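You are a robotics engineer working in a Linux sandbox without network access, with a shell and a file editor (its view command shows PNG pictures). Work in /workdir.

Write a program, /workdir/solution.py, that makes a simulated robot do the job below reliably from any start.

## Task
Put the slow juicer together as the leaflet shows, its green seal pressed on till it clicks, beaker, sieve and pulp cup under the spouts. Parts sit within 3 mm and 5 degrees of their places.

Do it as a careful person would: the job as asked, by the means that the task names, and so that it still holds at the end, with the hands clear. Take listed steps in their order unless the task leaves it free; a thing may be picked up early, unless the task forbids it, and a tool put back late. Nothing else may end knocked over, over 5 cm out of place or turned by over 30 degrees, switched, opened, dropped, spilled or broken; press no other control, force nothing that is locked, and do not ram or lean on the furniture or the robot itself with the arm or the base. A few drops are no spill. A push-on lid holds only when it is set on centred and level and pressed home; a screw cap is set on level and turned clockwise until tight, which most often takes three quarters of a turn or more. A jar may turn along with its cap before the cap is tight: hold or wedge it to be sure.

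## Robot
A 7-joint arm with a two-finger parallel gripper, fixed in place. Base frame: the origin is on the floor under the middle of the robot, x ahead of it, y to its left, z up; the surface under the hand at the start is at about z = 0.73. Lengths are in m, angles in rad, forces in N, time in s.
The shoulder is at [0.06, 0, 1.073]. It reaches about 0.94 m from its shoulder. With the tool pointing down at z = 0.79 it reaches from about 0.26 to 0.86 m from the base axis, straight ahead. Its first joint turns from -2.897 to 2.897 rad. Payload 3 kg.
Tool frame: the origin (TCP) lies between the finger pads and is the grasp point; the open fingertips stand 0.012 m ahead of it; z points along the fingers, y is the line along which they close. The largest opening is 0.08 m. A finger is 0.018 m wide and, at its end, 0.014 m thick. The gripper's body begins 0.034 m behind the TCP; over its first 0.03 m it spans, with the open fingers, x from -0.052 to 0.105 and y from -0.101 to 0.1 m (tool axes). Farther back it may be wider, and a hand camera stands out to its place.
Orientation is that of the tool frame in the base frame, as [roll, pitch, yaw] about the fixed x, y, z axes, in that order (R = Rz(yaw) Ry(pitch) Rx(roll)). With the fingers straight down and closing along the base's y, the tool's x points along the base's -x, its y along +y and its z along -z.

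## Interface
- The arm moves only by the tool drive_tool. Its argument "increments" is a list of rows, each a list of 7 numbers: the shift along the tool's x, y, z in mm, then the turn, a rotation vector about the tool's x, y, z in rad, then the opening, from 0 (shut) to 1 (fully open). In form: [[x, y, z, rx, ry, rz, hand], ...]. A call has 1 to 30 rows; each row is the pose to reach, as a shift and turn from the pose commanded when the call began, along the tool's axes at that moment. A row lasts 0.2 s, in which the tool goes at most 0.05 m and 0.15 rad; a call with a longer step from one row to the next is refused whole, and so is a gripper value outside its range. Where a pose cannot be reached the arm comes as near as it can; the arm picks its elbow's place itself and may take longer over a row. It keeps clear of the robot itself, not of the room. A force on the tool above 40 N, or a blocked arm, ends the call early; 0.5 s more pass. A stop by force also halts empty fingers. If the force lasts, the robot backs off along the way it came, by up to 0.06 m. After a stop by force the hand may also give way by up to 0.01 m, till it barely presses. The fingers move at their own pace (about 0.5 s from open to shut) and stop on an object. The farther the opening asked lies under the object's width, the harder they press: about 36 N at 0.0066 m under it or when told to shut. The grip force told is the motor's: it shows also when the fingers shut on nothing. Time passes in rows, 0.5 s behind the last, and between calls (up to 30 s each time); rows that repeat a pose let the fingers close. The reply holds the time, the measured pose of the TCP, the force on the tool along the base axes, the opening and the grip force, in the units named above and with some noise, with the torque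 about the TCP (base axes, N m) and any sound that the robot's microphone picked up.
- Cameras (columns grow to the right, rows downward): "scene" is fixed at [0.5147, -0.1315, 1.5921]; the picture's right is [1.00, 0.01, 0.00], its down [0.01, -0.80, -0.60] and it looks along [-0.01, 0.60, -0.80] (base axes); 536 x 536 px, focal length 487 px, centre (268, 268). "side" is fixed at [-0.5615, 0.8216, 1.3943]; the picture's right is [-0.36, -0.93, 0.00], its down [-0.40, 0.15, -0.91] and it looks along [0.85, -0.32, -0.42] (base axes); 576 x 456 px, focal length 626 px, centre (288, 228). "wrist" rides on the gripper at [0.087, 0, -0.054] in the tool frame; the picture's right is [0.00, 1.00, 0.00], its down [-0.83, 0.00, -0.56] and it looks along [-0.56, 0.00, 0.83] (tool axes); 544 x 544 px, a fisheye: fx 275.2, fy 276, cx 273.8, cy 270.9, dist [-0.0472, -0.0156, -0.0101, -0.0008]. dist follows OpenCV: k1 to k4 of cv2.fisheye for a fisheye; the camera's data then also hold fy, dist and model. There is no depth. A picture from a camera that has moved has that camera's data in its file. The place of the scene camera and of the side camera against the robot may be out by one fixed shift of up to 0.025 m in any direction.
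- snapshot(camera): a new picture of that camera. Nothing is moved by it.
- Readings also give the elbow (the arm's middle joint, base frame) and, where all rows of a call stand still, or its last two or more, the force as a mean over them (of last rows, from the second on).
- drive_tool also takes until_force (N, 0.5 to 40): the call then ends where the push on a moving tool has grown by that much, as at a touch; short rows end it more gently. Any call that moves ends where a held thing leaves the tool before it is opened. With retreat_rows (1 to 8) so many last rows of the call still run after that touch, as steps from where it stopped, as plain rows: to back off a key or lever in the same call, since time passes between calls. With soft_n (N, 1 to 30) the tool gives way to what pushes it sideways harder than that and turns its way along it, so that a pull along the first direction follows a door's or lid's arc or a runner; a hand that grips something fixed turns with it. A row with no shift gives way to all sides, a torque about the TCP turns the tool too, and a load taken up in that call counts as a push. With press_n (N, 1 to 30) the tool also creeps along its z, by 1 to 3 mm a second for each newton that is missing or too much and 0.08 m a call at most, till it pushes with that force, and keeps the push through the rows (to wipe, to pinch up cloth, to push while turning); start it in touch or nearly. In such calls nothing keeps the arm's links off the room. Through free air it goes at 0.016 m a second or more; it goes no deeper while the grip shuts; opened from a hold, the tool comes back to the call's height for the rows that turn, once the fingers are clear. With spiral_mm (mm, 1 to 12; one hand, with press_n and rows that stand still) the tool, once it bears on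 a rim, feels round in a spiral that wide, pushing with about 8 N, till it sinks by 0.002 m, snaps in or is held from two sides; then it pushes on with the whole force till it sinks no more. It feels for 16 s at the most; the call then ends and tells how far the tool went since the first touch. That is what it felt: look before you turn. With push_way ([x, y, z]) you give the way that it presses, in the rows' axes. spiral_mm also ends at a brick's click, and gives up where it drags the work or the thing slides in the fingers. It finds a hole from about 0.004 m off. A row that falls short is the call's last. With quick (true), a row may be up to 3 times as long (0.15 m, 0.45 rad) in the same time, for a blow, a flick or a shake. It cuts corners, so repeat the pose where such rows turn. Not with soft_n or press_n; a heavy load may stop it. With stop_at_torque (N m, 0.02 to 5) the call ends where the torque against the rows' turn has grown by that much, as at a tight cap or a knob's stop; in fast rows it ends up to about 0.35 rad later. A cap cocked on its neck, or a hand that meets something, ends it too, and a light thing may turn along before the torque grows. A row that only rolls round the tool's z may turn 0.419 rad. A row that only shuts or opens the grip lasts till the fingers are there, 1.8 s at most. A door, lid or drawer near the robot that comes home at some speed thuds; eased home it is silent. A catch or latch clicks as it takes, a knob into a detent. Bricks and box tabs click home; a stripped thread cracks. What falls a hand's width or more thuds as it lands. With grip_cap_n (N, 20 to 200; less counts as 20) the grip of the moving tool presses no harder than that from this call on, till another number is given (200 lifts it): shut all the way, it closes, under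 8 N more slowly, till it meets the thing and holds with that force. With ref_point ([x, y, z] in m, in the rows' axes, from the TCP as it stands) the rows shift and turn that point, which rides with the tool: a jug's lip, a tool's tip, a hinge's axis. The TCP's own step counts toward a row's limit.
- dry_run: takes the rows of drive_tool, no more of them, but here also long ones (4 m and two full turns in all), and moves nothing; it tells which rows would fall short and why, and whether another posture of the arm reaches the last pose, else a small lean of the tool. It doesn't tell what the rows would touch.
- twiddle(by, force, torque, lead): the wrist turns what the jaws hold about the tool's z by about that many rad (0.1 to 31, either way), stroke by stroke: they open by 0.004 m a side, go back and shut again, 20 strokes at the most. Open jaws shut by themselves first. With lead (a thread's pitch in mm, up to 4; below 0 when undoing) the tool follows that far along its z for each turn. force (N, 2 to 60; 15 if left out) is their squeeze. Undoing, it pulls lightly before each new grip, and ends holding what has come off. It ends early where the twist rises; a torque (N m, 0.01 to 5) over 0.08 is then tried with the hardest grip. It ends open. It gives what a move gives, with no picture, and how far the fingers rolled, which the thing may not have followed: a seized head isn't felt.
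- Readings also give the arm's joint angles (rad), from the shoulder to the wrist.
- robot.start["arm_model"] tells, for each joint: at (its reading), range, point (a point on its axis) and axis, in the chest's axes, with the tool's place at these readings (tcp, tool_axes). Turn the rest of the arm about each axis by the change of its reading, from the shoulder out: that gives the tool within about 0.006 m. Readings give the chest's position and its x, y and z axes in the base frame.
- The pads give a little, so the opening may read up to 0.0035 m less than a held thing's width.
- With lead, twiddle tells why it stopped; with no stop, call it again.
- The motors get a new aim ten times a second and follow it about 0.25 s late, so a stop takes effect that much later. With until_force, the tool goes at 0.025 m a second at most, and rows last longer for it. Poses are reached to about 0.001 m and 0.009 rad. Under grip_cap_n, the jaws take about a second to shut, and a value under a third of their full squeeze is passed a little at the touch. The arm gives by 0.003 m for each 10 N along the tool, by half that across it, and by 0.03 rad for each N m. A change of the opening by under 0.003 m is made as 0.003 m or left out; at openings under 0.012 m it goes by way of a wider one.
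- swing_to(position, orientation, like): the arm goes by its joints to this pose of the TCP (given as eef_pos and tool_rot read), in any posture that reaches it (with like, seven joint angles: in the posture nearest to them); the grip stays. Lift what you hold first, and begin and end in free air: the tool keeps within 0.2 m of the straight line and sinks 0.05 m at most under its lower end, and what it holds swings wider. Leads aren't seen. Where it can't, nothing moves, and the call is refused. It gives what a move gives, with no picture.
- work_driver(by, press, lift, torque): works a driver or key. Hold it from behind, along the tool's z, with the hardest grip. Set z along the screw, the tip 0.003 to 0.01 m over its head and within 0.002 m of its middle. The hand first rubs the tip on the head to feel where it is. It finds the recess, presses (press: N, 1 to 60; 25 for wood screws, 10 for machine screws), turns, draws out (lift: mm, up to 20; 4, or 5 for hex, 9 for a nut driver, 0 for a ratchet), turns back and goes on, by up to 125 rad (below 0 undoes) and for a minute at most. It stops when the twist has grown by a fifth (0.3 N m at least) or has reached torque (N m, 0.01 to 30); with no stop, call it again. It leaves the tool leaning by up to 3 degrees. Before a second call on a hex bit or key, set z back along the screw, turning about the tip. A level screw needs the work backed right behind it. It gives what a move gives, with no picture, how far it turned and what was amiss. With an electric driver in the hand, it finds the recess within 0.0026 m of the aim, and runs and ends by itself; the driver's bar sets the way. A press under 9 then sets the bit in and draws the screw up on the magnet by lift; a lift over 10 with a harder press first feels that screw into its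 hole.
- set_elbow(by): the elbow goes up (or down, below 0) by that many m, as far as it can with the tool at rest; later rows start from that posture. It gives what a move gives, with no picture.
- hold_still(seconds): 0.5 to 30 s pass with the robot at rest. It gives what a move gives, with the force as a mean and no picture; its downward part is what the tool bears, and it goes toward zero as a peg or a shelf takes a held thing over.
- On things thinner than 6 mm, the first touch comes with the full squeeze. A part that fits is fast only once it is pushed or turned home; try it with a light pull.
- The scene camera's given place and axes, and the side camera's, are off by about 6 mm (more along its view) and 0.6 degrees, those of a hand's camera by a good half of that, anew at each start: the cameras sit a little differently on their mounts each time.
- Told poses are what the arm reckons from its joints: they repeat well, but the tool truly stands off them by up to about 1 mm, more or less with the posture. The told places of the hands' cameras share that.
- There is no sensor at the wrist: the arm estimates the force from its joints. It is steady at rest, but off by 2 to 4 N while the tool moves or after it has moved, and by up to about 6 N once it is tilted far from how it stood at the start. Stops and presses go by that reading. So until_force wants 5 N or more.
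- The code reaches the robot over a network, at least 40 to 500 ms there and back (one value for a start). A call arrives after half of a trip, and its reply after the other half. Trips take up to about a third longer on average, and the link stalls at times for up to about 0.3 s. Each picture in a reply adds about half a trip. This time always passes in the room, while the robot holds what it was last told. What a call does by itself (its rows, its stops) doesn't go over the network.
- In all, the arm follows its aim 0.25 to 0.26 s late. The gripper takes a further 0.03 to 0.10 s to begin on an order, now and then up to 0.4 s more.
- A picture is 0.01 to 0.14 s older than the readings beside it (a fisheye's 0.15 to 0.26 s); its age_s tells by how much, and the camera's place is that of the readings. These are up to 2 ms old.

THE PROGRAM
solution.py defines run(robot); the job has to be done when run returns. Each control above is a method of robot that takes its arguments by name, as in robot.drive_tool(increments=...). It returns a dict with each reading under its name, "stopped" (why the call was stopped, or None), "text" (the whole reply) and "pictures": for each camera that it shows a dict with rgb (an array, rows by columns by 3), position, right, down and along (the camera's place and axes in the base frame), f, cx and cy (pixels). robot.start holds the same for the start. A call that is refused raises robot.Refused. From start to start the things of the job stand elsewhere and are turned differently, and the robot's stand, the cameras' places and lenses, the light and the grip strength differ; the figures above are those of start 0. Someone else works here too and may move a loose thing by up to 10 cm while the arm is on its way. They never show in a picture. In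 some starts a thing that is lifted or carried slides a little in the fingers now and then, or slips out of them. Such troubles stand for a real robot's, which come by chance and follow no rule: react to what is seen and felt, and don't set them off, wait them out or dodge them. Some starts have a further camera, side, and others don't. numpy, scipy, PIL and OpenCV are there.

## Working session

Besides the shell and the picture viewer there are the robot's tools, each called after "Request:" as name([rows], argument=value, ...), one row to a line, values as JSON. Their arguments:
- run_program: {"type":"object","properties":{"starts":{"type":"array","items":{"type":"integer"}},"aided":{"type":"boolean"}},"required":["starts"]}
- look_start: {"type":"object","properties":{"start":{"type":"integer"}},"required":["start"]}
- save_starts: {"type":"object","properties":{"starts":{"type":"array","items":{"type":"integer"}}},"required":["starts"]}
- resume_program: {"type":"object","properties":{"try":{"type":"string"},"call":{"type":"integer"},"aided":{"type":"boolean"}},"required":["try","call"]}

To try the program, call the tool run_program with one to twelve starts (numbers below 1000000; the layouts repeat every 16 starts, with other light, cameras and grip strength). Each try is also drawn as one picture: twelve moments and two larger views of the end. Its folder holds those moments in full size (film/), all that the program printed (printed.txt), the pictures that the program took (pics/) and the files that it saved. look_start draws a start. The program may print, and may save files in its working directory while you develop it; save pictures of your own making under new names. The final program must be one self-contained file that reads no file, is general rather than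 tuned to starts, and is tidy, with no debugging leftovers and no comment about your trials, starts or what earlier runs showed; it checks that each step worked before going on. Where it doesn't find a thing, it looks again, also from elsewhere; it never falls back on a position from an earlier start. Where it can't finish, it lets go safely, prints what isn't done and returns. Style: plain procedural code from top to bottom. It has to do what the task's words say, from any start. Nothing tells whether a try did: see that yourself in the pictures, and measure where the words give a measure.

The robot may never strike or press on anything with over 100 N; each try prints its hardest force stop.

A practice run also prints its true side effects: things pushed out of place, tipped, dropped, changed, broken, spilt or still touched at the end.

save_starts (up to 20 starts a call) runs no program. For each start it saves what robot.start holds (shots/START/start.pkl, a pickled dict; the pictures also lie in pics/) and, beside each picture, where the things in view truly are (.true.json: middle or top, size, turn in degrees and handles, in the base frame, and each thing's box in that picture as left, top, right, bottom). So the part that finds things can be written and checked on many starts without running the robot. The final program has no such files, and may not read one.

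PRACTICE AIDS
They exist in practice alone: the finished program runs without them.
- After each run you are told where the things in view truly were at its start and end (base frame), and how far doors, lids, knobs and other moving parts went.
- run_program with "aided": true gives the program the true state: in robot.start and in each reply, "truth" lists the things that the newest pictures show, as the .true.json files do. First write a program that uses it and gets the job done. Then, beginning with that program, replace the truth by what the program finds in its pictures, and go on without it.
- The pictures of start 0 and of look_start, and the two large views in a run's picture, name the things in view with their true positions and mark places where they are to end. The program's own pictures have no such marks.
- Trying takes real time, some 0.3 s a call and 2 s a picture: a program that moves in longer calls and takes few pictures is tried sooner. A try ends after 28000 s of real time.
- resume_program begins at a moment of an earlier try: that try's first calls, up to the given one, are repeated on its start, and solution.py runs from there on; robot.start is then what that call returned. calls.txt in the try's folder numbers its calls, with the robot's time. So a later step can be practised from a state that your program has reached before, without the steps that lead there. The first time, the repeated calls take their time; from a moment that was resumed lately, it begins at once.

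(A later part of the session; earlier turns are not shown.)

```bash
cd /workdir; ls dev; cat final.sh; wc -l dev/p*.py; cat dev/p0.py dev/p1.py
```

```text
base.py
dbg.py
e.py
e1.py
e_fall.py
e_main.py
e_res.py
e_stop.py
final_v1.py
meas.py
mount14.pkl
old
p0.py
p1.py
p1b.py
p2.py
p3.py
p3_old.py
p4.py
p4_old.py
sv.py
tk.py
tune.py
vis.py
#!/bin/bash
# final.sh : the finished program
cd /workdir
python3 - <<'P'
import re
s=''.join(open(f'dev/{f}.py').read() for f in ('p0','p1','p1b','p2','p3','p4'))
s=''.join(l for l in s.splitlines(True) if not l.rstrip().endswith('# DEV'))
s=re.sub(r'\n{4,}','\n\n\n',s).rstrip()+'\n'
open('solution.py','w').write(s)
P
python3 -c "import solution"; grep -nE "\b(DBG|TAG|LOG|st|mark|err|show|keep|foot_at|in_hand|traceback|note_truth|truth)\b[\[(.]" solution.py; wc solution.py; awk 'length>130' solution.py | wc -l
    5 dev/p0.py
  321 dev/p1.py
  196 dev/p1b.py
  249 dev/p2.py
  134 dev/p3.py
   21 dev/p3_old.py
  531 dev/p4.py
  155 dev/p4_old.py
 1612 total
"""Put the slow juicer together.

Each part is found by fitting its outline to pictures of the wrist camera. It is then taken, measured again in the
fingers, lowered into its place by feel and checked with another picture. The order is the leaflet's.
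"""
import cv2
import numpy as np
from scipy.spatial.transform import Rotation

MM = 0.001
X, Y, Z = np.eye(3)
DOWN = np.diag([-1.0, 1.0, -1.0])
SHOULDER = np.array([0.06, 0.0, 1.073])
WIDEST = 0.08
TABLE = 0.73
TRAY_FLOOR = 0.004
TRAY_RIM = 0.008
BOWL_WALL = 0.0536  # the pads square the bowl's wall, which puts its axis this far beside the TCP
SEAL_SPRING = 1.2  # N; the squeezed seal pushes back harder than this
STATE = {}

# ---------------------------------------------------------------- the parts
# Millimetres, origin in the middle of the foot, z up, y toward the juicer's back.
#   body:  opaque profile (radius, height), counter-clockwise
#   rings: further visible circles (radius, height, x, y)
#   tubes: clear cylinders (radius, bottom, top, x, y)
#   boxes: opaque blocks (bearing in degrees, near, far, left, right, bottom, top)
#   vague: heights between which the outline is not sharp
#   bulk:  upright cylinders that enclose the part (radius, top, x, y)
SEAT = {"beaker": (-82.7, -57.9, 8.0), "cup": (82.7, -57.9, 8.0)}
SHAPES = {
    "motor": dict(body=[(0, 8), (55, 8), (55, 127.3), (54.3, 128), (46.5, 128), (46.5, 122), (0, 122)],
                  rings=[(r, z, x, y) for x, y, _ in SEAT.values() for r, z in ((40.8, 11.8), (37, 10.7))],
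                  boxes=[(90, 57, 71, -7.5, 7.5, 130, 165)],
                  bulk=[(56, 129, 0, 0), (11, 166, 0, 64), (7, 157, 0, 0), (45, 12, -83, -58), (45, 12, 83, -58)]),
    "beaker": dict(rings=[(35.9, 82, 0, 0), (33, 82, 0, 0)], tubes=[(36, 5, 78, 0, 0)], bulk=[(36, 82, 0, 0)]),
    "cup": dict(body=[(0, 0), (34.5, 0), (35.9, 2), (35.9, 81.4), (35.3, 82), (33, 82), (33, 3), (0, 3)],
                bulk=[(36, 82, 0, 0)]),
    "sieve": dict(body=[(0, 0), (27, 0), (30, 15.5), (36.8, 15.5), (36.8, 25.6), (36.4, 26), (31, 26), (28, 22.7), (28, 16),
                        (26.5, 1), (0, 1)],
                  rings=[(28.1, 16.1, 0, 0)], bulk=[(37, 26, 0, 0)]),
    "bowl": dict(rings=[(55.8, 75, 0, 0), (52.8, 75, 0, 0), (52.7, 10.5, 0, 0), (11, 22, 0, 0), (6.3, 22, 0, 0)],
                 boxes=[(90, 57, 70, 8.6, 11.8, 8, 79.5), (90, 57, 70, -11.8, -8.6, 8, 79.5), (-35, 55.5, 89.2, -12.7, 12.7, 4, 29.5)],
                 bulk=[(56, 75, 0, 0), (14, 80, 0, 63), (20, 33, 61, -43), (14, 32, -65, -45)]),
    "stopper": dict(body=[(0, 0), (5, 0), (6, 1.5), (6, 8), (8.8, 8), (8.8, 20.6), (7.5, 22), (0, 22)], bulk=[(9, 22, 0, 0)]),
    "seal": dict(body=[(11.6, 0), (16.8, 0), (16.8, 9), (11.6, 9)], bulk=[(17, 9, 0, 0)]),
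    "frame": dict(body=[(46, 46), (50.4, 46), (50.4, 56), (46, 56)], base=[(46, 0), (52, 0), (52, 8), (46, 8)],
                  bulk=[(52, 56, 0, 0)]),
    "strainer": dict(body=[(30.6, 0), (33.2, 0), (41.5, 57.8), (51.7, 57.8), (51.9, 61), (39.3, 61), (39.4, 57.5)],
                     bulk=[(52, 62, 0, 0)]),
    "auger": dict(body=[(0, 0), (28.8, 0), (28.8, 6.5), (19.2, 44), (10.3, 62), (10, 73.6), (8.8, 75), (0, 75)],
                  rings=[(9.7, 74.5, 0, 0)], vague=(8, 61), bulk=[(30, 45, 0, 0), (15, 75, 0, 0)]),
    "lid": dict(rings=[(59.8, 10, 0, 0), (40.7, 24, 0, 0), (21, 95, 0, -16), (18, 94.5, 0, -16)], tubes=[(21, 35, 92, 0, -16)],
                boxes=[(90, 60, 71, -7.5, 7.5, 3, 10)], bulk=[(60, 25, 0, 0), (21, 95, 0, -16), (10, 10, 0, 65)]),
    "pusher": dict(body=[(0, 0), (15.2, 0), (16.9, 2.2), (16.9, 65.5), (21.5, 65.5), (21.7, 76), (20, 77.8), (0, 77.8)],
                   bulk=[(22, 78, 0, 0)]),
}


# ---------------------------------------------------------------- geometry
def turn(vector):
    return Rotation.from_rotvec(vector).as_matrix()


def turn_between(a, b):
    """Rotation vector, in base axes, that takes orientation a to orientation b."""
    return Rotation.from_matrix(b @ a.T).as_rotvec()


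def unit(v):
    return v / np.maximum(np.linalg.norm(v, axis=-1, keepdims=True), 1e-12)


def compose(outer, inner):
    return outer[0] + outer[1] @ inner[0], outer[1] @ inner[1]


def inverse(pose):
    return -pose[0] @ pose[1], pose[1].T


# ---------------------------------------------------------------- cameras
def make_view(picture, tool=None, opening=0.0):
    axes = Rotation.from_matrix(np.column_stack([picture[k] for k in ("right", "down", "along")])).as_matrix()
    image = cv2.GaussianBlur(np.asarray(picture["rgb"], np.float32), (0, 0), 0.8)
    return dict(picture, told=(np.array(picture["position"], float), axes), image=image, tool=tool, opening=opening)


def camera(view):
    """Place and axes of a view's camera, with the measured error of the wrist mount taken out."""
    place, axes = view["told"]
    if view["tool"] is None:
        return place, axes
    return place + axes @ STATE["mount"][:3], axes @ turn(STATE["mount"][3:])


def project(view, points):
    place, axes = camera(view)
    x, y, z = np.moveaxis((points - place) @ axes, -1, 0)
    off = np.hypot(x, y) + 1e-12
    if "dist" in view:
        angle = np.minimum(np.arctan2(off, z), 1.3)
        k1, k2, k3, k4 = view["dist"]
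        sq = angle * angle
        scale = angle * (1 + sq * (k1 + sq * (k2 + sq * (k3 + sq * k4)))) / off
    else:
        scale = 1 / np.maximum(z, 1e-3)
    return np.stack([view["cx"] + view["f"] * scale * x, view["cy"] + view.get("fy", view["f"]) * scale * y], -1)


def sample(image, pixels):
    flat = pixels.reshape(len(pixels), -1, 2).astype(np.float32)
    values = cv2.remap(image, flat[..., 0], flat[..., 1], cv2.INTER_CUBIC, borderMode=cv2.BORDER_REPLICATE)
    return values.reshape(pixels.shape[:-1] + image.shape[2:])


def behind_box(eye, points, low, high):
    """Which points an axis-parallel box hides from the eye."""
    ray = points - eye
    ray = np.where(np.abs(ray) < 1e-9, 1e-9, ray)
    a, b = (np.array(low) - eye) / ray, (np.array(high) - eye) / ray
    enter, leave = np.minimum(a, b).max(-1), np.maximum(a, b).min(-1)
    return (enter < leave) & (enter < 1) & (leave > 0)


def in_sight(view, points):
    """Which points lie inside the picture and are not hidden by the hand."""
    pixels = project(view, points)
    rows, cols = view["image"].shape[:2]
    seen = (pixels > 4).all(-1) & (pixels < (cols - 5, rows - 5)).all(-1)
    if view["tool"] is None:
        return seen
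    seen &= np.hypot(pixels[..., 0] - view["cx"], pixels[..., 1] - view["cy"]) < 0.47 * cols
    place, axes = view["tool"]
    eye, local = (camera(view)[0] - place) @ axes / MM, (points - place) @ axes / MM
    seen &= ~behind_box(eye, local, (-30, -105, -100), (26, 105, -33))
    pad = view["opening"] / MM / 2
    for side in (1, -1):
        for inner, outer, back, front in ((0.5, 15, -9, 13), (8, 22, -18, -8), (12, 28, -35, -17)):
            y = sorted((side * (pad + inner), side * (pad + outer)))
            seen &= ~behind_box(eye, local, (-10.5, y[0], back), (10.5, y[1], front))
    return seen


# ---------------------------------------------------------------- outlines
def ring_points(radius, height, x=0.0, y=0.0):
    angle = np.linspace(0, 2 * np.pi, int(24 + 1.5 * radius), endpoint=False)
    out = np.column_stack([np.cos(angle), np.sin(angle), 0 * angle])
    return radius * out + (x, y, height), np.cross(Z, out), out


def limb_points(eye, start, end):
    """Points and tangents of the two lines where a cone's side turns away from the eye."""
    (r0, z0), (r1, z1) = start, end
    if abs(z1 - z0) < 4:
        return []
    cosine = (r0 + (r1 - r0) * (eye[2] - z0) / (z1 - z0)) / max(np.hypot(*eye[:2]), 1e-6)
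    if abs(cosine) > 0.98:
        return []
    lines = []
    for side in (1, -1):
        angle = np.arctan2(eye[1], eye[0]) + side * np.arccos(cosine)
        out = np.array([np.cos(angle), np.sin(angle), 0])
        lines.append(line_points(r0 * out + z0 * Z, r1 * out + z1 * Z))
    return lines


def line_points(start, end):
    count = int(2 + np.linalg.norm(end - start) / 3)
    share = (np.arange(count)[:, None] + 0.5) / count
    return start + share * (end - start), np.tile(unit(end - start), (count, 1))


def profile_outline(profile, eye):
    lines = []
    for k, (radius, height) in enumerate(profile):
        before, after = profile[k - 1], profile[(k + 1) % len(profile)]
        if radius == 0:
            continue
        points, tangents, out = ring_points(radius, height)
        sight = np.column_stack([((eye - points) * out).sum(1), eye[2] - points[:, 2]])
        facing = [sight @ (z1 - z0, r0 - r1) > 0 for (r0, z0), (r1, z1) in ((before, profile[k]), (profile[k], after))]
        edge = facing[0] != facing[1]
        lines += [(points[edge], tangents[edge])] + limb_points(eye, profile[k], after)
    return lines


def box_frame(box):
    bearing, near, far, left, right, bottom, top = box
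    return turn(np.radians(bearing) * Z), np.array([near, left, bottom], float), np.array([far, right, top], float)


def box_outline(box, eye):
    axes, low, high = box_frame(box)
    local = eye @ axes
    facing = np.array([local < low, local > high])
    lines = []
    for along in range(3):
        a, b = (along + 1) % 3, (along + 2) % 3
        for i in (0, 1):
            for j in (0, 1):
                if facing[i, a] != facing[j, b] and high[along] - low[along] > 4:
                    start = low.copy()
                    start[a], start[b] = (low, high)[i][a], (low, high)[j][b]
                    end = start.copy()
                    end[along] = high[along]
                    lines.append(line_points(axes @ start, axes @ end))
    return lines


def solid_mask(shape):
    """The inside of a shape's profiles, in quarter millimetres of radius and height."""
    if "mask" not in shape:
        mask = np.zeros((720, 280), np.uint8)
        for key in ("body", "base"):
            if key in shape:
                cv2.fillPoly(mask, [np.round(np.array(shape[key]) * 4).astype(np.int32) + (0, 8)], 1)
        shape["mask"] = cv2.erode(mask, np.ones((5, 5), np.uint8))
    return shape["mask"]


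def hidden_by(shape, eye, points):
    """Which points (in the shape's frame, mm) its opaque pieces hide from the eye."""
    hidden = np.zeros(len(points), bool)
    if "body" in shape:
        mask = solid_mask(shape)
        steps = points[:, None] + unit(eye - points)[:, None] * np.arange(1.0, 150, 1.5)[:, None]
        radius = np.minimum(np.hypot(steps[..., 0], steps[..., 1]) * 4, mask.shape[1] - 1).astype(int)
        height = np.clip(steps[..., 2] * 4 + 8, 0, mask.shape[0] - 1).astype(int)
        hidden |= mask[height, radius].any(1)
    for box in shape.get("boxes", ()):
        axes, low, high = box_frame(box)
        hidden |= behind_box(eye @ axes, points @ axes, low + 0.4, high - 0.4)
    return hidden


def outline(shape, pose, view, others=()):
    """Points and tangents, in the base frame, of the edges that a part shows in a view."""
    place, axes = pose
    eye = (camera(view)[0] - place) @ axes / MM
    lines = [ring_points(*ring)[:2] for ring in shape.get("rings", ())]
    for key in ("body", "base"):
        lines += profile_outline(shape.get(key, ()), eye)
    for radius, bottom, top, x, y in shape.get("tubes", ()):
        lines += [(p + (x, y, 0), t) for p, t in limb_points(eye - (x, y, 0), (radius, bottom), (radius, top))]
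    for box in shape.get("boxes", ()):
        lines += box_outline(box, eye)
    points, tangents = (np.vstack(column) for column in zip(*lines))
    low, high = shape.get("vague", (0, 0))
    keep = ~hidden_by(shape, eye, points) & ((points[:, 2] <= low) | (points[:, 2] >= high))
    points, tangents = place + points * MM @ axes.T, tangents @ axes.T
    for other, (place, axes) in others:
        keep &= ~hidden_by(other, (camera(view)[0] - place) @ axes / MM, (points - place) @ axes / MM)
    keep &= in_sight(view, points)
    return points[keep], tangents[keep]


def normals_in(view, points, tangents):
    pixels = project(view, points)
    along = unit(project(view, points + 0.1 * MM * tangents) - pixels)
    return pixels, np.stack([along[..., 1], -along[..., 0]], -1)


def contrast(view, pixels, normals):
    """Colour step across an edge, with dark places given a fair say."""
    a, b = sample(view["image"], pixels + 0.6 * normals), sample(view["image"], pixels - 0.6 * normals)
    return np.linalg.norm(a - b, axis=-1) * np.sqrt(120 / (np.abs(a + b).mean(-1) / 2 + 20))


def nearest_edges(view, points, tangents, reach):
    """Distance (px) from each outline point to its edge in the picture, the edge's weight, and px per metre."""
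    pixels, normals = normals_in(view, points, tangents)
    steps = np.arange(-reach - 0.5, reach + 0.6, 0.5)
    strength = contrast(view, pixels[:, None] + steps[:, None] * normals[:, None], normals[:, None])
    left, mid, right = strength[:, :-2], strength[:, 1:-1], strength[:, 2:]
    merit = np.where((mid >= left) & (mid >= right), np.minimum(mid, 40), 0) * np.exp(-(steps[1:-1] / reach) ** 2)
    row, best = np.arange(len(points)), merit.argmax(1)
    left, mid, right = left[row, best], mid[row, best], right[row, best]
    offset = steps[1:-1][best] + 0.25 * (left - right) / np.minimum(left - 2 * mid + right, -1e-6)
    weight = np.where(merit[row, best] > 0, mid ** 2 / (mid ** 2 + 64), 0)
    slope = np.column_stack([((project(view, points + 1e-5 * e) - pixels) * normals).sum(1) for e in (X, Y, Z)]) / 1e-5
    return np.where(weight > 0, offset, 0), weight, slope


def robust_step(jacobian, offset, weight, scale, sigma, gone):
    """Gauss-Newton step that ignores stray edges and keeps within sigma of the first guess."""
    step, stiffness = np.zeros(len(sigma)), np.diag(1 / sigma ** 2)
    for _ in range(6):
        w = 0.25 * weight / (1 + ((offset - jacobian @ step) / scale) ** 2) ** 2
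        step = np.linalg.solve(jacobian.T * w @ jacobian + stiffness, jacobian.T * w @ offset - stiffness @ gone)
    return step


def fit_pose(shape, views, pose, sigma, reaches=(4, 3, 2, 2), pivot=None, frame=np.eye(3), others=(), mount_sigma=None):
    """Fit a part's outline to the pictures; sigma bounds shift and turn along the frame's axes.
    With mount_sigma the wrist camera's mount is fitted too. Gives the pose and the share of the outline found,
    in which edges lost in glare count for little."""
    place, axes = pose
    pivot = place if pivot is None else pivot
    sigma = np.maximum(np.r_[sigma, [] if mount_sigma is None else mount_sigma], 1e-7)
    gone, support = np.zeros(len(sigma)), 0.0
    for reach in reaches:
        rows = []
        for view in views:
            points, tangents = outline(shape, (place, axes), view, others)
            if len(points) == 0:
                continue
            offset, weight, slope = nearest_edges(view, points, tangents, reach)
            eye, eye_axes = camera(view)
            columns = [slope @ frame, np.cross(points - pivot, slope) @ frame]
            if mount_sigma is not None:
                columns += [-slope @ eye_axes, -np.cross(points - eye, slope) @ eye_axes]
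            white = sample(view["image"], project(view, points)[None])[0].min(-1) > 247
            rows.append((np.hstack(columns), offset, weight, np.maximum(weight, np.where(white, 0.3, 1))))
        if sum(len(row[1]) for row in rows) < 15:
            return pose, 0.0
        jacobian, offset, weight, due = (np.concatenate(column) for column in zip(*rows))
        step = robust_step(jacobian, offset, weight, 0.5 * reach, sigma, gone)
        gone += step
        spin = turn(frame @ step[3:6])
        place, axes = pivot + spin @ (place - pivot) + frame @ step[:3], spin @ axes
        pivot = pivot + frame @ step[:3]
        if mount_sigma is not None:
            STATE["mount"] = STATE["mount"] + step[6:]
        support = weight @ (np.abs(offset - jacobian @ step) < 0.9) / due.sum()
    return (place, axes), support
```

```bash
cd /workdir; cat dev/p1b.py dev/p2.py
```

```text
# ---------------------------------------------------------------- finding the parts in pictures
# Brightness, green / red and blue / red of each paint against the picture's white: middle and spread.
PAINTS = {"orange": ((1.0, 0.58, 0.26), (0.45, 0.13, 0.16)), "green": ((0.55, 1.9, 1.1), (0.4, 0.42, 0.4)),
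          "red": ((0.6, 0.25, 0.25), (0.35, 0.16, 0.16)), "black": ((0.1, 1.0, 1.0), (0.17, 0.25, 0.25)),
          "dark": ((0.27, 1.0, 1.0), (0.13, 0.15, 0.15)), "grey": ((0.58, 1.0, 1.03), (0.18, 0.1, 0.12)),
          "pale": ((0.9, 1.0, 1.0), (0.3, 0.15, 0.22)), "wood": ((0.65, 0.75, 0.53), (0.3, 0.09, 0.13)),
          "drab": ((0.35, 1.0, 1.0), (0.28, 0.15, 0.15)), "warm": ((0.9, 0.55, 0.35), (0.5, 0.35, 0.3)),
          "plain": ((0.7, 0.95, 0.92), (0.45, 0.15, 0.22))}
# Circles round a part's axis that give it away: (an edge or a paint, radius, height, weight).
CUES = {
    "motor": [("edge", 55, 127, 1), ("edge", 46.5, 128, 1), ("dark", 51, 128, 1), ("red", 20, 60, 0.5)],
    "sieve": [("edge", 36.8, 24, 1), ("edge", 28, 22, 1), ("orange", 33, 25, 2), ("orange", 15, 20, -1)],
    "cup": [("edge", 36, 82, 2), ("black", 30, 82, 2), ("black", 42, 82, -0.5)],
    "strainer": [("edge", 51.9, 60, 1), ("edge", 39.3, 60, 1), ("dark", 46, 61, 2)],
    "pusher": [("edge", 21.7, 73, 2), ("dark", 13, 78, 2), ("dark", 29, 78, -1), ("black", 29, 78, -1)],
    "bowl": [("edge", 55.8, 75, 1), ("edge", 52.7, 10.5, 1), ("edge", 11, 22, 1), ("pale", 45, 75, 0.5)],
    "frame": [("edge", 50.4, 55, 1), ("edge", 46, 52, 1), ("edge", 46, 3, 1), ("grey", 48, 56, 1)],
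    "auger": [("edge", 28, 5, 1), ("edge", 20, 40, 1), ("edge", 10, 72, 1), ("pale", 5, 75, 1)],
    "beaker": [("edge", 35.9, 82, 1), ("edge", 33, 82, 1), ("edge", 35, 1, 1), ("pale", 28, 82, 1)],
    "lid": [("edge", 59.8, 10, 2), ("edge", 40.7, 24, 1), ("pale", 48, 18, 1)],
    "seal": [("edge", 16.8, 6, 1), ("green", 14.2, 8, 3), ("green", 24, 8, -1)],
    "stopper": [("edge", 9, 16, 1), ("orange", 4, 16, 3), ("orange", 21, 16, -3)],
}
# What is left to see of a part in glare: a spot (x, y, z in the part's frame) and the cues round it.
SPOTS = {"bowl": ((59, -41.5, 0), [("drab", 7, 25, 1), ("drab", 29, 25, -1.5)]),
         "lid": ((0, 65.5, 0), [("warm", 3, 9, 1), ("warm", 18, 9, -1.5)]),
         "stopper": ((0, 0, 0), [("warm", 4, 16, 1), ("warm", 21, 16, -1.5)])}
LEAST_SCORE = 0.42
CELL = 2 * MM
LEVEL = TABLE + TRAY_FLOOR / 2


def paint(view, colour):
    """How well each pixel of a view matches a paint."""
    if "tones" not in view:
        pixels = view["image"].reshape(-1, 3)
        lowest = pixels.min(1)
        balanced = (view["image"] + 4) / (np.median(pixels[lowest >= np.percentile(lowest, 92)], 0) + 4)
        view["tones"] = np.dstack([balanced.max(-1), np.minimum(balanced[..., 1:] / balanced[..., :1], (2.1, 1.35))])
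    if colour not in view:
        middle, spread = PAINTS[colour]
        view[colour] = np.exp(-((((view["tones"] - middle) / spread) ** 2).sum(-1) / 2.6) ** 2).astype(np.float32)
    return view[colour]


def view_weights(name, view, grid):
    """How much a view counts on a level grid: most from straight above, and not where other parts stand in the way."""
    points, eye = grid[1::3, 1::3] + 10 * MM * Z, camera(view)[0]
    weights = unit(eye - points)[..., 2] ** 4
    for x, y, radius, top in columns(skip=[name, "beaker", "bowl", "frame", "lid"]):
        passing = points + (eye - points) * (top - LEVEL - 10 * MM) / (eye[2] - LEVEL - 10 * MM)
        weights[np.hypot(passing[..., 0] - x, passing[..., 1] - y) < radius] *= 0.01
    return cv2.resize(weights.astype(np.float32), grid.shape[1::-1])


def cue_map(view, cue, grid, trust):
    """How well a view shows a cue round each point of a level grid, and how much that view counts there."""
    kind, radius, height, _ = cue
    points = grid + height * MM * Z
    pixels = project(view, points)
    trust = trust * cv2.resize(in_sight(view, points[1::3, 1::3]).astype(np.float32), grid.shape[1::-1])
    span = int(radius * MM / CELL) + 3
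    y, x = np.mgrid[-span:span + 1, -span:span + 1]
    ring = np.exp(-(np.hypot(x, y) - radius * MM / CELL) ** 2)
    ring, angle = ring / ring.sum(), 2 * np.arctan2(y, x)
    if kind == "edge":
        flat = sample(view["image"], pixels)
        dx, dy = (cv2.Scharr(flat, -1, *order) / 32 for order in ((1, 0), (0, 1)))
        size = (dx * dx + dy * dy).sum(-1) + 20
        layers = [((dx * dx - dy * dy).sum(-1) / size, ring * np.cos(angle)), (2 * (dx * dy).sum(-1) / size, ring * np.sin(angle))]
    else:
        layers = [(sample(paint(view, kind), pixels), ring)]
    return sum(cv2.filter2D(layer * trust, -1, kernel) for layer, kernel in layers), cv2.filter2D(trust, -1, ring)


def girth(name):
    return SHAPES[name]["bulk"][0][0] * MM


def height_of(name):
    return max(column[1] for column in SHAPES[name]["bulk"]) * MM


def level_grid(middle, span, height):
    steps = np.arange(-span, span, CELL)
    return middle * (1, 1, 0) + steps[None, :, None] * X + steps[:, None, None] * Y + height * Z


def likely_places(name, cues, views, middle, span):
    """The free places on the table within a span of the middle that best show the cues of a part, with their scores."""
    grid = level_grid(middle, span + 0.07, LEVEL)
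    score, weights = 0, [view_weights(name, view, grid) for view in views]
    for cue in cues:
        found, trust = np.sum([cue_map(view, cue, grid, weight) for view, weight in zip(views, weights)], 0)
        score = score + cue[3] * found / (trust + 0.03)
    score = score / sum(cue[3] for cue in cues if cue[3] > 0)
    score[np.linalg.norm((grid - middle)[..., :2], axis=-1) > span] = -1
    for x, y, radius, _ in columns(skip=[name]):
        score[np.hypot(grid[..., 0] - x, grid[..., 1] - y) < radius + 0.7 * cues[0][1] * MM] = -1
    places = []
    for _ in range(3):
        best = np.unravel_index(score.argmax(), score.shape)
        places.append((score[best], grid[best]))
        score[np.linalg.norm(grid - grid[best], axis=-1) < 0.025] = -1
    return places


def paint_at(colour, views, points):
    """How much of a paint the views show at some points."""
    matches = [sample(paint(view, colour), project(view, points)[None])[0][in_sight(view, points)] for view in views]
    return np.concatenate(matches).sum() / max(1, sum(map(len, matches)))


def on_ground(name, views, pose):
    """The pose, at the height of what lies round it: the wooden table or a tray."""
    ring = np.r_[pose[0][:2], LEVEL] + ring_points(girth(name) / MM + 6, 0)[0] * MM
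    on_tray = name != "motor" and paint_at("pale", views, ring) > paint_at("wood", views, ring)
    return np.r_[pose[0][:2], TABLE + TRAY_FLOOR * on_tray + (0 if is_upright(pose) else girth(name))], pose[1]


def tray_rims(name, view):
    """Thin cylinders along the rims of the trays next to a part; they run where the wood ends."""
    place = STATE["parts"][name][0]
    grid = level_grid(place, 0.06, TABLE + TRAY_RIM)
    matches = [(sample(paint(view, colour), project(view, grid)) > 0.4).astype(np.uint8) for colour in ("wood", "plain")]
    wood, plain = (cv2.morphologyEx(match, cv2.MORPH_OPEN, np.ones((3, 3), np.uint8)) for match in matches)
    border = cv2.dilate(wood, cv2.getStructuringElement(cv2.MORPH_ELLIPSE, (7, 7))) > wood
    beside = np.linalg.norm((grid - place)[..., :2], axis=-1) > girth(name)
    return np.array([(x, y, MM, z) for x, y, z in grid[border & beside & (plain > 0)]]).reshape(-1, 4)


def back_edge(views):
    """A point on the table's back edge, behind which a counter rises, and the direction toward it."""
    foot, axes = STATE["parts"]["motor"]
    for depth in np.arange(0.15, 0.5, 0.005):
        if paint_at("wood", views, foot + np.linspace((-0.15, depth, 0), (0.15, depth, 0), 30) @ axes.T) < 0.15:
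            break
    return foot + depth * axes[:, 1], axes[:, 1]


def stances(name, place, spot):
    """The ways in which a part may stand or lie with a spot of it at a place."""
    if "boxes" in SHAPES[name]:
        return [(place - turn(angle * Z) @ spot, turn(angle * Z)) for angle in np.radians(np.arange(0, 360, 6))]
    lying = [turn(angle * Z) @ turn(np.pi / 2 * Y) for angle in np.radians(np.arange(0, 360, 20)) if name == "stopper"]
    return [(place, np.eye(3))] + [(place + 9 * MM * Z - 13 * MM * axes[:, 2], axes) for axes in lying]


def is_upright(pose):
    return pose[1][2, 2] > 0.9


def fit_on_table(name, views, pose, reaches):
    """Fit a part that rests on the table or on a tray."""
    spin = 0.15 if "boxes" in SHAPES[name] or not is_upright(pose) else 0
    return fit_pose(SHAPES[name], views, pose, (0.006, 0.006, 0.0003, 0, 0, spin), reaches)


def best_fit(name, views, place, spot):
    """The pose and support of a part with a spot of it near a place."""
    wide = max(5, int(max(0.007 * view["f"] / np.linalg.norm(camera(view)[0] - place) for view in views)))
    rough = [fit_on_table(name, views, pose, (wide, wide // 2 + 1)) for pose in stances(name, place, spot)]
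    guesses = [pose for pose, _ in sorted(rough, key=lambda fit: -fit[1])[:4]] + [rough[0][0]]
    guesses += [(guesses[0][0] + 3 * MM * way, guesses[0][1]) for way in (X, -X, Y, -Y)]
    fits = [fit_on_table(name, views, on_ground(name, views, pose), (wide // 2 + 2, 3, 2, 2)) for pose in guesses]
    return max(fits, key=lambda fit: fit[1])


def candidates(name, views, middle, span):
    """Places worth a fit: their score, the place, and the spot of the part that would be there."""
    found = [(score, place, np.zeros(3)) for score, place in likely_places(name, CUES[name], views, middle, span)]
    if name in SPOTS:
        spot, cues = np.array(SPOTS[name][0]) * MM, SPOTS[name][1]
        found += [(min(score, 0.55), place, spot)
                  for score, place in likely_places(name, cues, views, middle, span + np.linalg.norm(spot))]
    return [candidate for candidate in found if candidate[0] > LEAST_SCORE]


def find(name, views, middle, span):
    """Search the pictures for a part within a span of the middle; notes its pose and tells whether it was found."""
    known, found = STATE["parts"].get(name), []
    fits = [(score, *best_fit(name, views, place, spot)) for score, place, spot in candidates(name, views, middle, span)]
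    if known and (is_upright(known) or name == "stopper"):
        fits.append((LEAST_SCORE, *fit_on_table(name, views, on_ground(name, views, known), (6, 4, 3, 2, 2))))
    for score, pose, support in fits:
        if known and np.linalg.norm(pose[0] - known[0]) < 3 * MM:
            support += 0.1
        free = gap_to(columns(skip=[name]), pose[0][None]) > 0.5 * girth(name)
        if support > 0.3 and score + support > 0.9 and free and any(in_sight(view, pose[0][None])[0] for view in views):
            found.append((score + support, pose))
        if free: DBG.append((name, float(score), float(support), pose[0] + (0 if is_upright(pose) else 0.012) * pose[1][:, 2]))  # DEV
    if found:
        STATE["parts"][name] = max(found, key=lambda option: option[0])[1]
    return bool(found)


# ---------------------------------------------------------------- moving the arm
class Setback(Exception):
    """A step went otherwise than planned."""


def hand_axes(heading, lean=0.0):
    """Fingers down and the camera facing the heading; lean tips the fingers that way."""
    return turn(heading * Z) @ turn(-lean * Y) @ DOWN


def bearing(v):
    return np.arctan2(v[1], v[0])


def wrap(angle):
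    return (angle + np.pi) % (2 * np.pi) - np.pi


def tipping(a, b):
    """Shortest rotation vector that takes direction a to direction b."""
    axis = np.cross(a, b)
    return unit(axis) * np.arctan2(np.linalg.norm(axis), a @ b)


def wrist_roll(tool):
    """How far the hand is rolled from the middle of the wrist's range."""
    place, axes = tool
    level = turn(tipping(axes[:, 2], -Z)) @ axes
    return wrap(bearing(-level[:, 0]) - bearing(place) - np.pi / 4)


def as_numbers(tool):
    """Place, tilt and heading of a pose, so that a blend of two never passes the wrist's stop."""
    return np.r_[tool[0], tipping(-Z, tool[1][:, 2]), wrist_roll(tool) + bearing(tool[0]) + np.pi / 4]


def listen(reply):
    if reply.get("heard"): print("      heard", reply["heard"], reply["time"])  # DEV
    if any(sound in str(reply.get("heard")) for sound in ("snap", "click")):
        STATE["clicks"] += 1
    return reply


def read(reply):
    STATE["tool"] = np.array(reply["eef_pos"], float), Rotation.from_euler("xyz", reply["tool_rot"]).as_matrix()
    STATE["width"] = reply["grip_width"]
    STATE["reply"] = reply
    if reply.get("truth"): note_truth(reply)  # DEV
    return listen(reply)


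def send(poses, **options):
    """One call of drive_tool; gives the reason if it ended early."""
    place, axes = STATE["tool"]
    rows = [[*((p - place) @ axes / MM), *(turn_between(axes, a) @ axes), STATE["opening"] / WIDEST] for p, a in poses]
    reply = read(STATE["robot"].drive_tool(increments=np.array(rows).tolist(), **options))
    if reply["stopped"] and "changed by" not in reply["stopped"]: print("      stop", reply["time"], reply["stopped"][:150], reply["eef_pos"], reply["contact_force"])  # DEV
    if STATE["held"] and "left the tool" in str(reply["stopped"]):
        if STATE["held"] == "seal" and reply["grip_force"] > SEAL_SPRING:
            nearest = np.argmin([np.linalg.norm(p - STATE["tool"][0]) for p, _ in poses])
            return send(poses[nearest:], **options)
        STATE["parts"][STATE["held"]], STATE["held"] = compose(STATE["tool"], STATE["grip"]), None
        raise Setback("it slipped from the fingers")
    return reply["stopped"]


def drive(way, step=0.04, rest=1, **options):
    """Drive through the poses of a way; gives the reason if the robot stopped early."""
    rows, start = [], as_numbers(STATE["tool"])
    for end in map(as_numbers, way):
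        count = int(max(np.linalg.norm((end - start)[:3]) / step, np.linalg.norm((end - start)[3:]) / 0.1)) + 1
        rows += list(np.linspace(start, end, count + 1)[1:])
        start = end
    poses = [(row[:3], turn(row[3:6]) @ hand_axes(row[6])) for row in rows + rows[-1:] * rest]
    for first in range(0, len(poses), 25):
        batch = poses[first:first + 25]
        stopped = send(batch, **options)
        if stopped:
            return stopped
        if np.linalg.norm(STATE["tool"][0] - batch[-1][0]) > 0.008: print("SHORT", STATE["tool"][0], batch[-1][0], STATE["reply"]["text"][:250])  # DEV
        if "out of reach" in STATE["reply"]["text"] and np.linalg.norm(STATE["tool"][0] - batch[-1][0]) > 0.008:
            raise Setback("the arm fell short")
    return None


def move(*way):
    """Go slowly through poses near other things."""
    if drive(way, step=0.005, rest=2, until_force=12):
        st("MET")  # DEV
        raise Setback("the hand met something")


def settle(tool, point=np.zeros(3), within=0.3 * MM):
    """Bring a point that rides with the tool finely to where a pose has it.
    The joints stick in tiny moves, so each correction backs off and comes in anew."""
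    goal, back = tool[0] + tool[1] @ point, 4 * MM * Z + 1.5 * MM * unit(np.cross(Z, tool[0]))
    for _ in range(8):
        move(shifted(tool, back), tool)
        place, axes = STATE["tool"]
        error = goal - place - axes @ point
        if np.linalg.norm(error * (1, 1, 0.4)) < within:
            return
        tool = place + error, axes


def shifted(pose, shift):
    return pose[0] + shift, pose[1]


def at_height(pose, height):
    return shifted(pose, (height - pose[0][2]) * Z)


def feel(shift, force=6, step=2 * MM):
    """Go by a shift until something pushes back; tells whether it did."""
    return bool(drive([shifted(STATE["tool"], shift)], step=step, rest=0, until_force=force))


def set_jaws(opening, force=200):
    STATE["opening"] = min(opening, WIDEST)
    send([STATE["tool"]] * 5, grip_cap_n=force)


def look():
    """A picture of the wrist camera, taken at rest."""
    send([STATE["tool"]] * 2)
    reply = listen(STATE["robot"].snapshot(camera="wrist"))
    keep(reply)  # DEV
    return make_view(reply["pictures"]["wrist"], STATE["tool"], STATE["width"])


# ---------------------------------------------------------------- room for the hand
def block_points(low, high):
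    ranges = [np.linspace(a, b, int(2 + (b - a) / gap)) for a, b, gap in zip(low, high, (12, 12, 40))]
    return np.stack(np.meshgrid(*ranges), -1).reshape(-1, 3) * MM


HAND = np.vstack([block_points((-30, -101, -110), (30, 101, -34)), block_points((-52, -45, -110), (-30, 45, -50)),
                  block_points((30, -40, -110), (105, 40, -53))])
FINGER = np.vstack([block_points((-9, 1, -8), (9, 15, 12)), block_points((-10, 12, -30), (10, 27, -22))])


def columns(skip=()):
    """Upright cylinders (x, y, radius, top) that enclose the parts standing about."""
    found = []
    for name, (place, axes) in STATE["parts"].items():
        for radius, top, x, y in SHAPES[name]["bulk"] if name not in skip else ():
            middle = place + axes @ (x, y, 0) * MM
            if axes[2, 2] > 0.9:
                found.append((*middle[:2], radius * MM, place[2] + top * MM))
            else:
                for p in np.linspace(middle, middle + axes[:, 2] * top * MM, 4):
                    found.append((*p[:2], radius * MM, p[2] + radius * MM))
    return np.array(found).reshape(-1, 4)


def gap_to(cylinders, points):
    aside = np.linalg.norm(points[:, None, :2] - cylinders[:, :2], axis=-1) - cylinders[:, 2]
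    return np.maximum(aside, points[:, None, 2] - cylinders[:, 3]).min(initial=1.0)


def wrist_of(tool):
    place, axes = tool
    out = place - SHOULDER
    return place - 0.207 * axes[:, 2] - 0.088 * unit(out - (out @ axes[:, 2]) * axes[:, 2])


def arm_balls(tool):
    """Middles of balls, 0.05 m in radius, that enclose the wrist and the forearm."""
    wrist, along = wrist_of(tool), tool[1][:, 2]
    back = unit(unit(SHOULDER - wrist) + 0.25 * Z)
    left = unit(np.cross(along, back))
    return np.array([wrist + a * left + b * back for a in (0, 0.04, 0.08) for b in (0, 0.05, 0.1, 0.15)]
                    + [tool[0] - d * along for d in (0.15, 0.2, 0.25)])


def finger_points(tool, opening):
    finger = FINGER + opening / 2 * Y
    return tool[0] + np.vstack([finger, finger * (1, -1, 1)]) @ tool[1].T


def clearance(tool, opening, cylinders):
    """Least gap between the hand or wrist and the parts, the table and the counter behind the juicer."""
    body = tool[0] + HAND @ tool[1].T
    gaps = [gap_to(cylinders, np.vstack([body, finger_points(tool, opening)])), gap_to(cylinders, arm_balls(tool)) - 0.05,
            body[:, 2].min() - TABLE - 2 * TRAY_FLOOR]
    if "edge" in STATE:
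        gaps.append(((STATE["edge"][0] - body) @ STATE["edge"][1]).min() - 0.015)
    return min(gaps)


def arm_length(tool):
    return np.linalg.norm(wrist_of(tool) - SHOULDER)


def strain(tool):
    """Zero for a pose that suits the arm; above one where it is out of range."""
    return max(0.0, (arm_length(tool) - 0.69) / 0.028, (0.26 - arm_length(tool)) / 0.06, (0.33 - np.hypot(*tool[0][:2])) / 0.06,
               (abs(wrist_roll(tool)) - 2.2) / 0.55)


def tool_cost(tool, opening, cylinders):
    """What speaks against a pose of the hand: little room, a strained arm, a lean."""
    effort = strain(tool)
    if effort > 1:
        return np.inf
    gap = clearance(tool, opening, cylinders)
    if gap < 2 * MM:
        return np.inf
    return 2 * effort ** 2 + 3 * max(0.0, 1 - gap / 0.02) ** 2 + 3 * np.linalg.norm(tipping(-Z, tool[1][:, 2]))


def cheapest(options):
    """The best of (cost, choice) pairs."""
    cost, choice = min(options, key=lambda option: option[0], default=(np.inf, None))
    if np.isinf(cost):
        raise Setback("there is no room for the hand")
    return choice


def safe_height(a, b):
    """Height at which the hand and what it holds pass over all that stands between two poses."""
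    hang = max(0.03, *(0.015 - (HAND @ axes.T)[:, 2].min() for _, axes in (a, b)))
    if STATE["held"]:
        hang = max(hang, np.linalg.norm(STATE["grip"][0]) + 0.015)
    cylinders, line = columns(), np.linspace(a[0][:2], b[0][:2], 30)
    sweep = 0.13 + 0.3 * (1 + max(a[1][2, 2], b[1][2, 2]))
    near = np.linalg.norm(line[:, None] - cylinders[:, :2], axis=-1).min(0) < cylinders[:, 2] + sweep
    return cylinders[near, 3].max(initial=TABLE + 0.10) + hang + 0.015


def within_reach(tool):
    """The pose, moved toward the robot or away from it as far as needed."""
    for _ in range(100):
        if not 0.26 < arm_length(tool) < 0.712:
            tool = shifted(tool, np.sign(0.5 - arm_length(tool)) * 0.005 * unit(tool[0] * (1, 1, 0)))
    return tool


def travel(tool):
    """Go up, across and down to a pose."""
    now = STATE["tool"]
    height = safe_height(now, tool)
    way = [at_height(now, max(height, now[0][2])), at_height(tool, max(height, tool[0][2]))]
    if drive([within_reach(pose) for pose in way], rest=0):
        raise Setback("the hand met something")
    move(tool)
```

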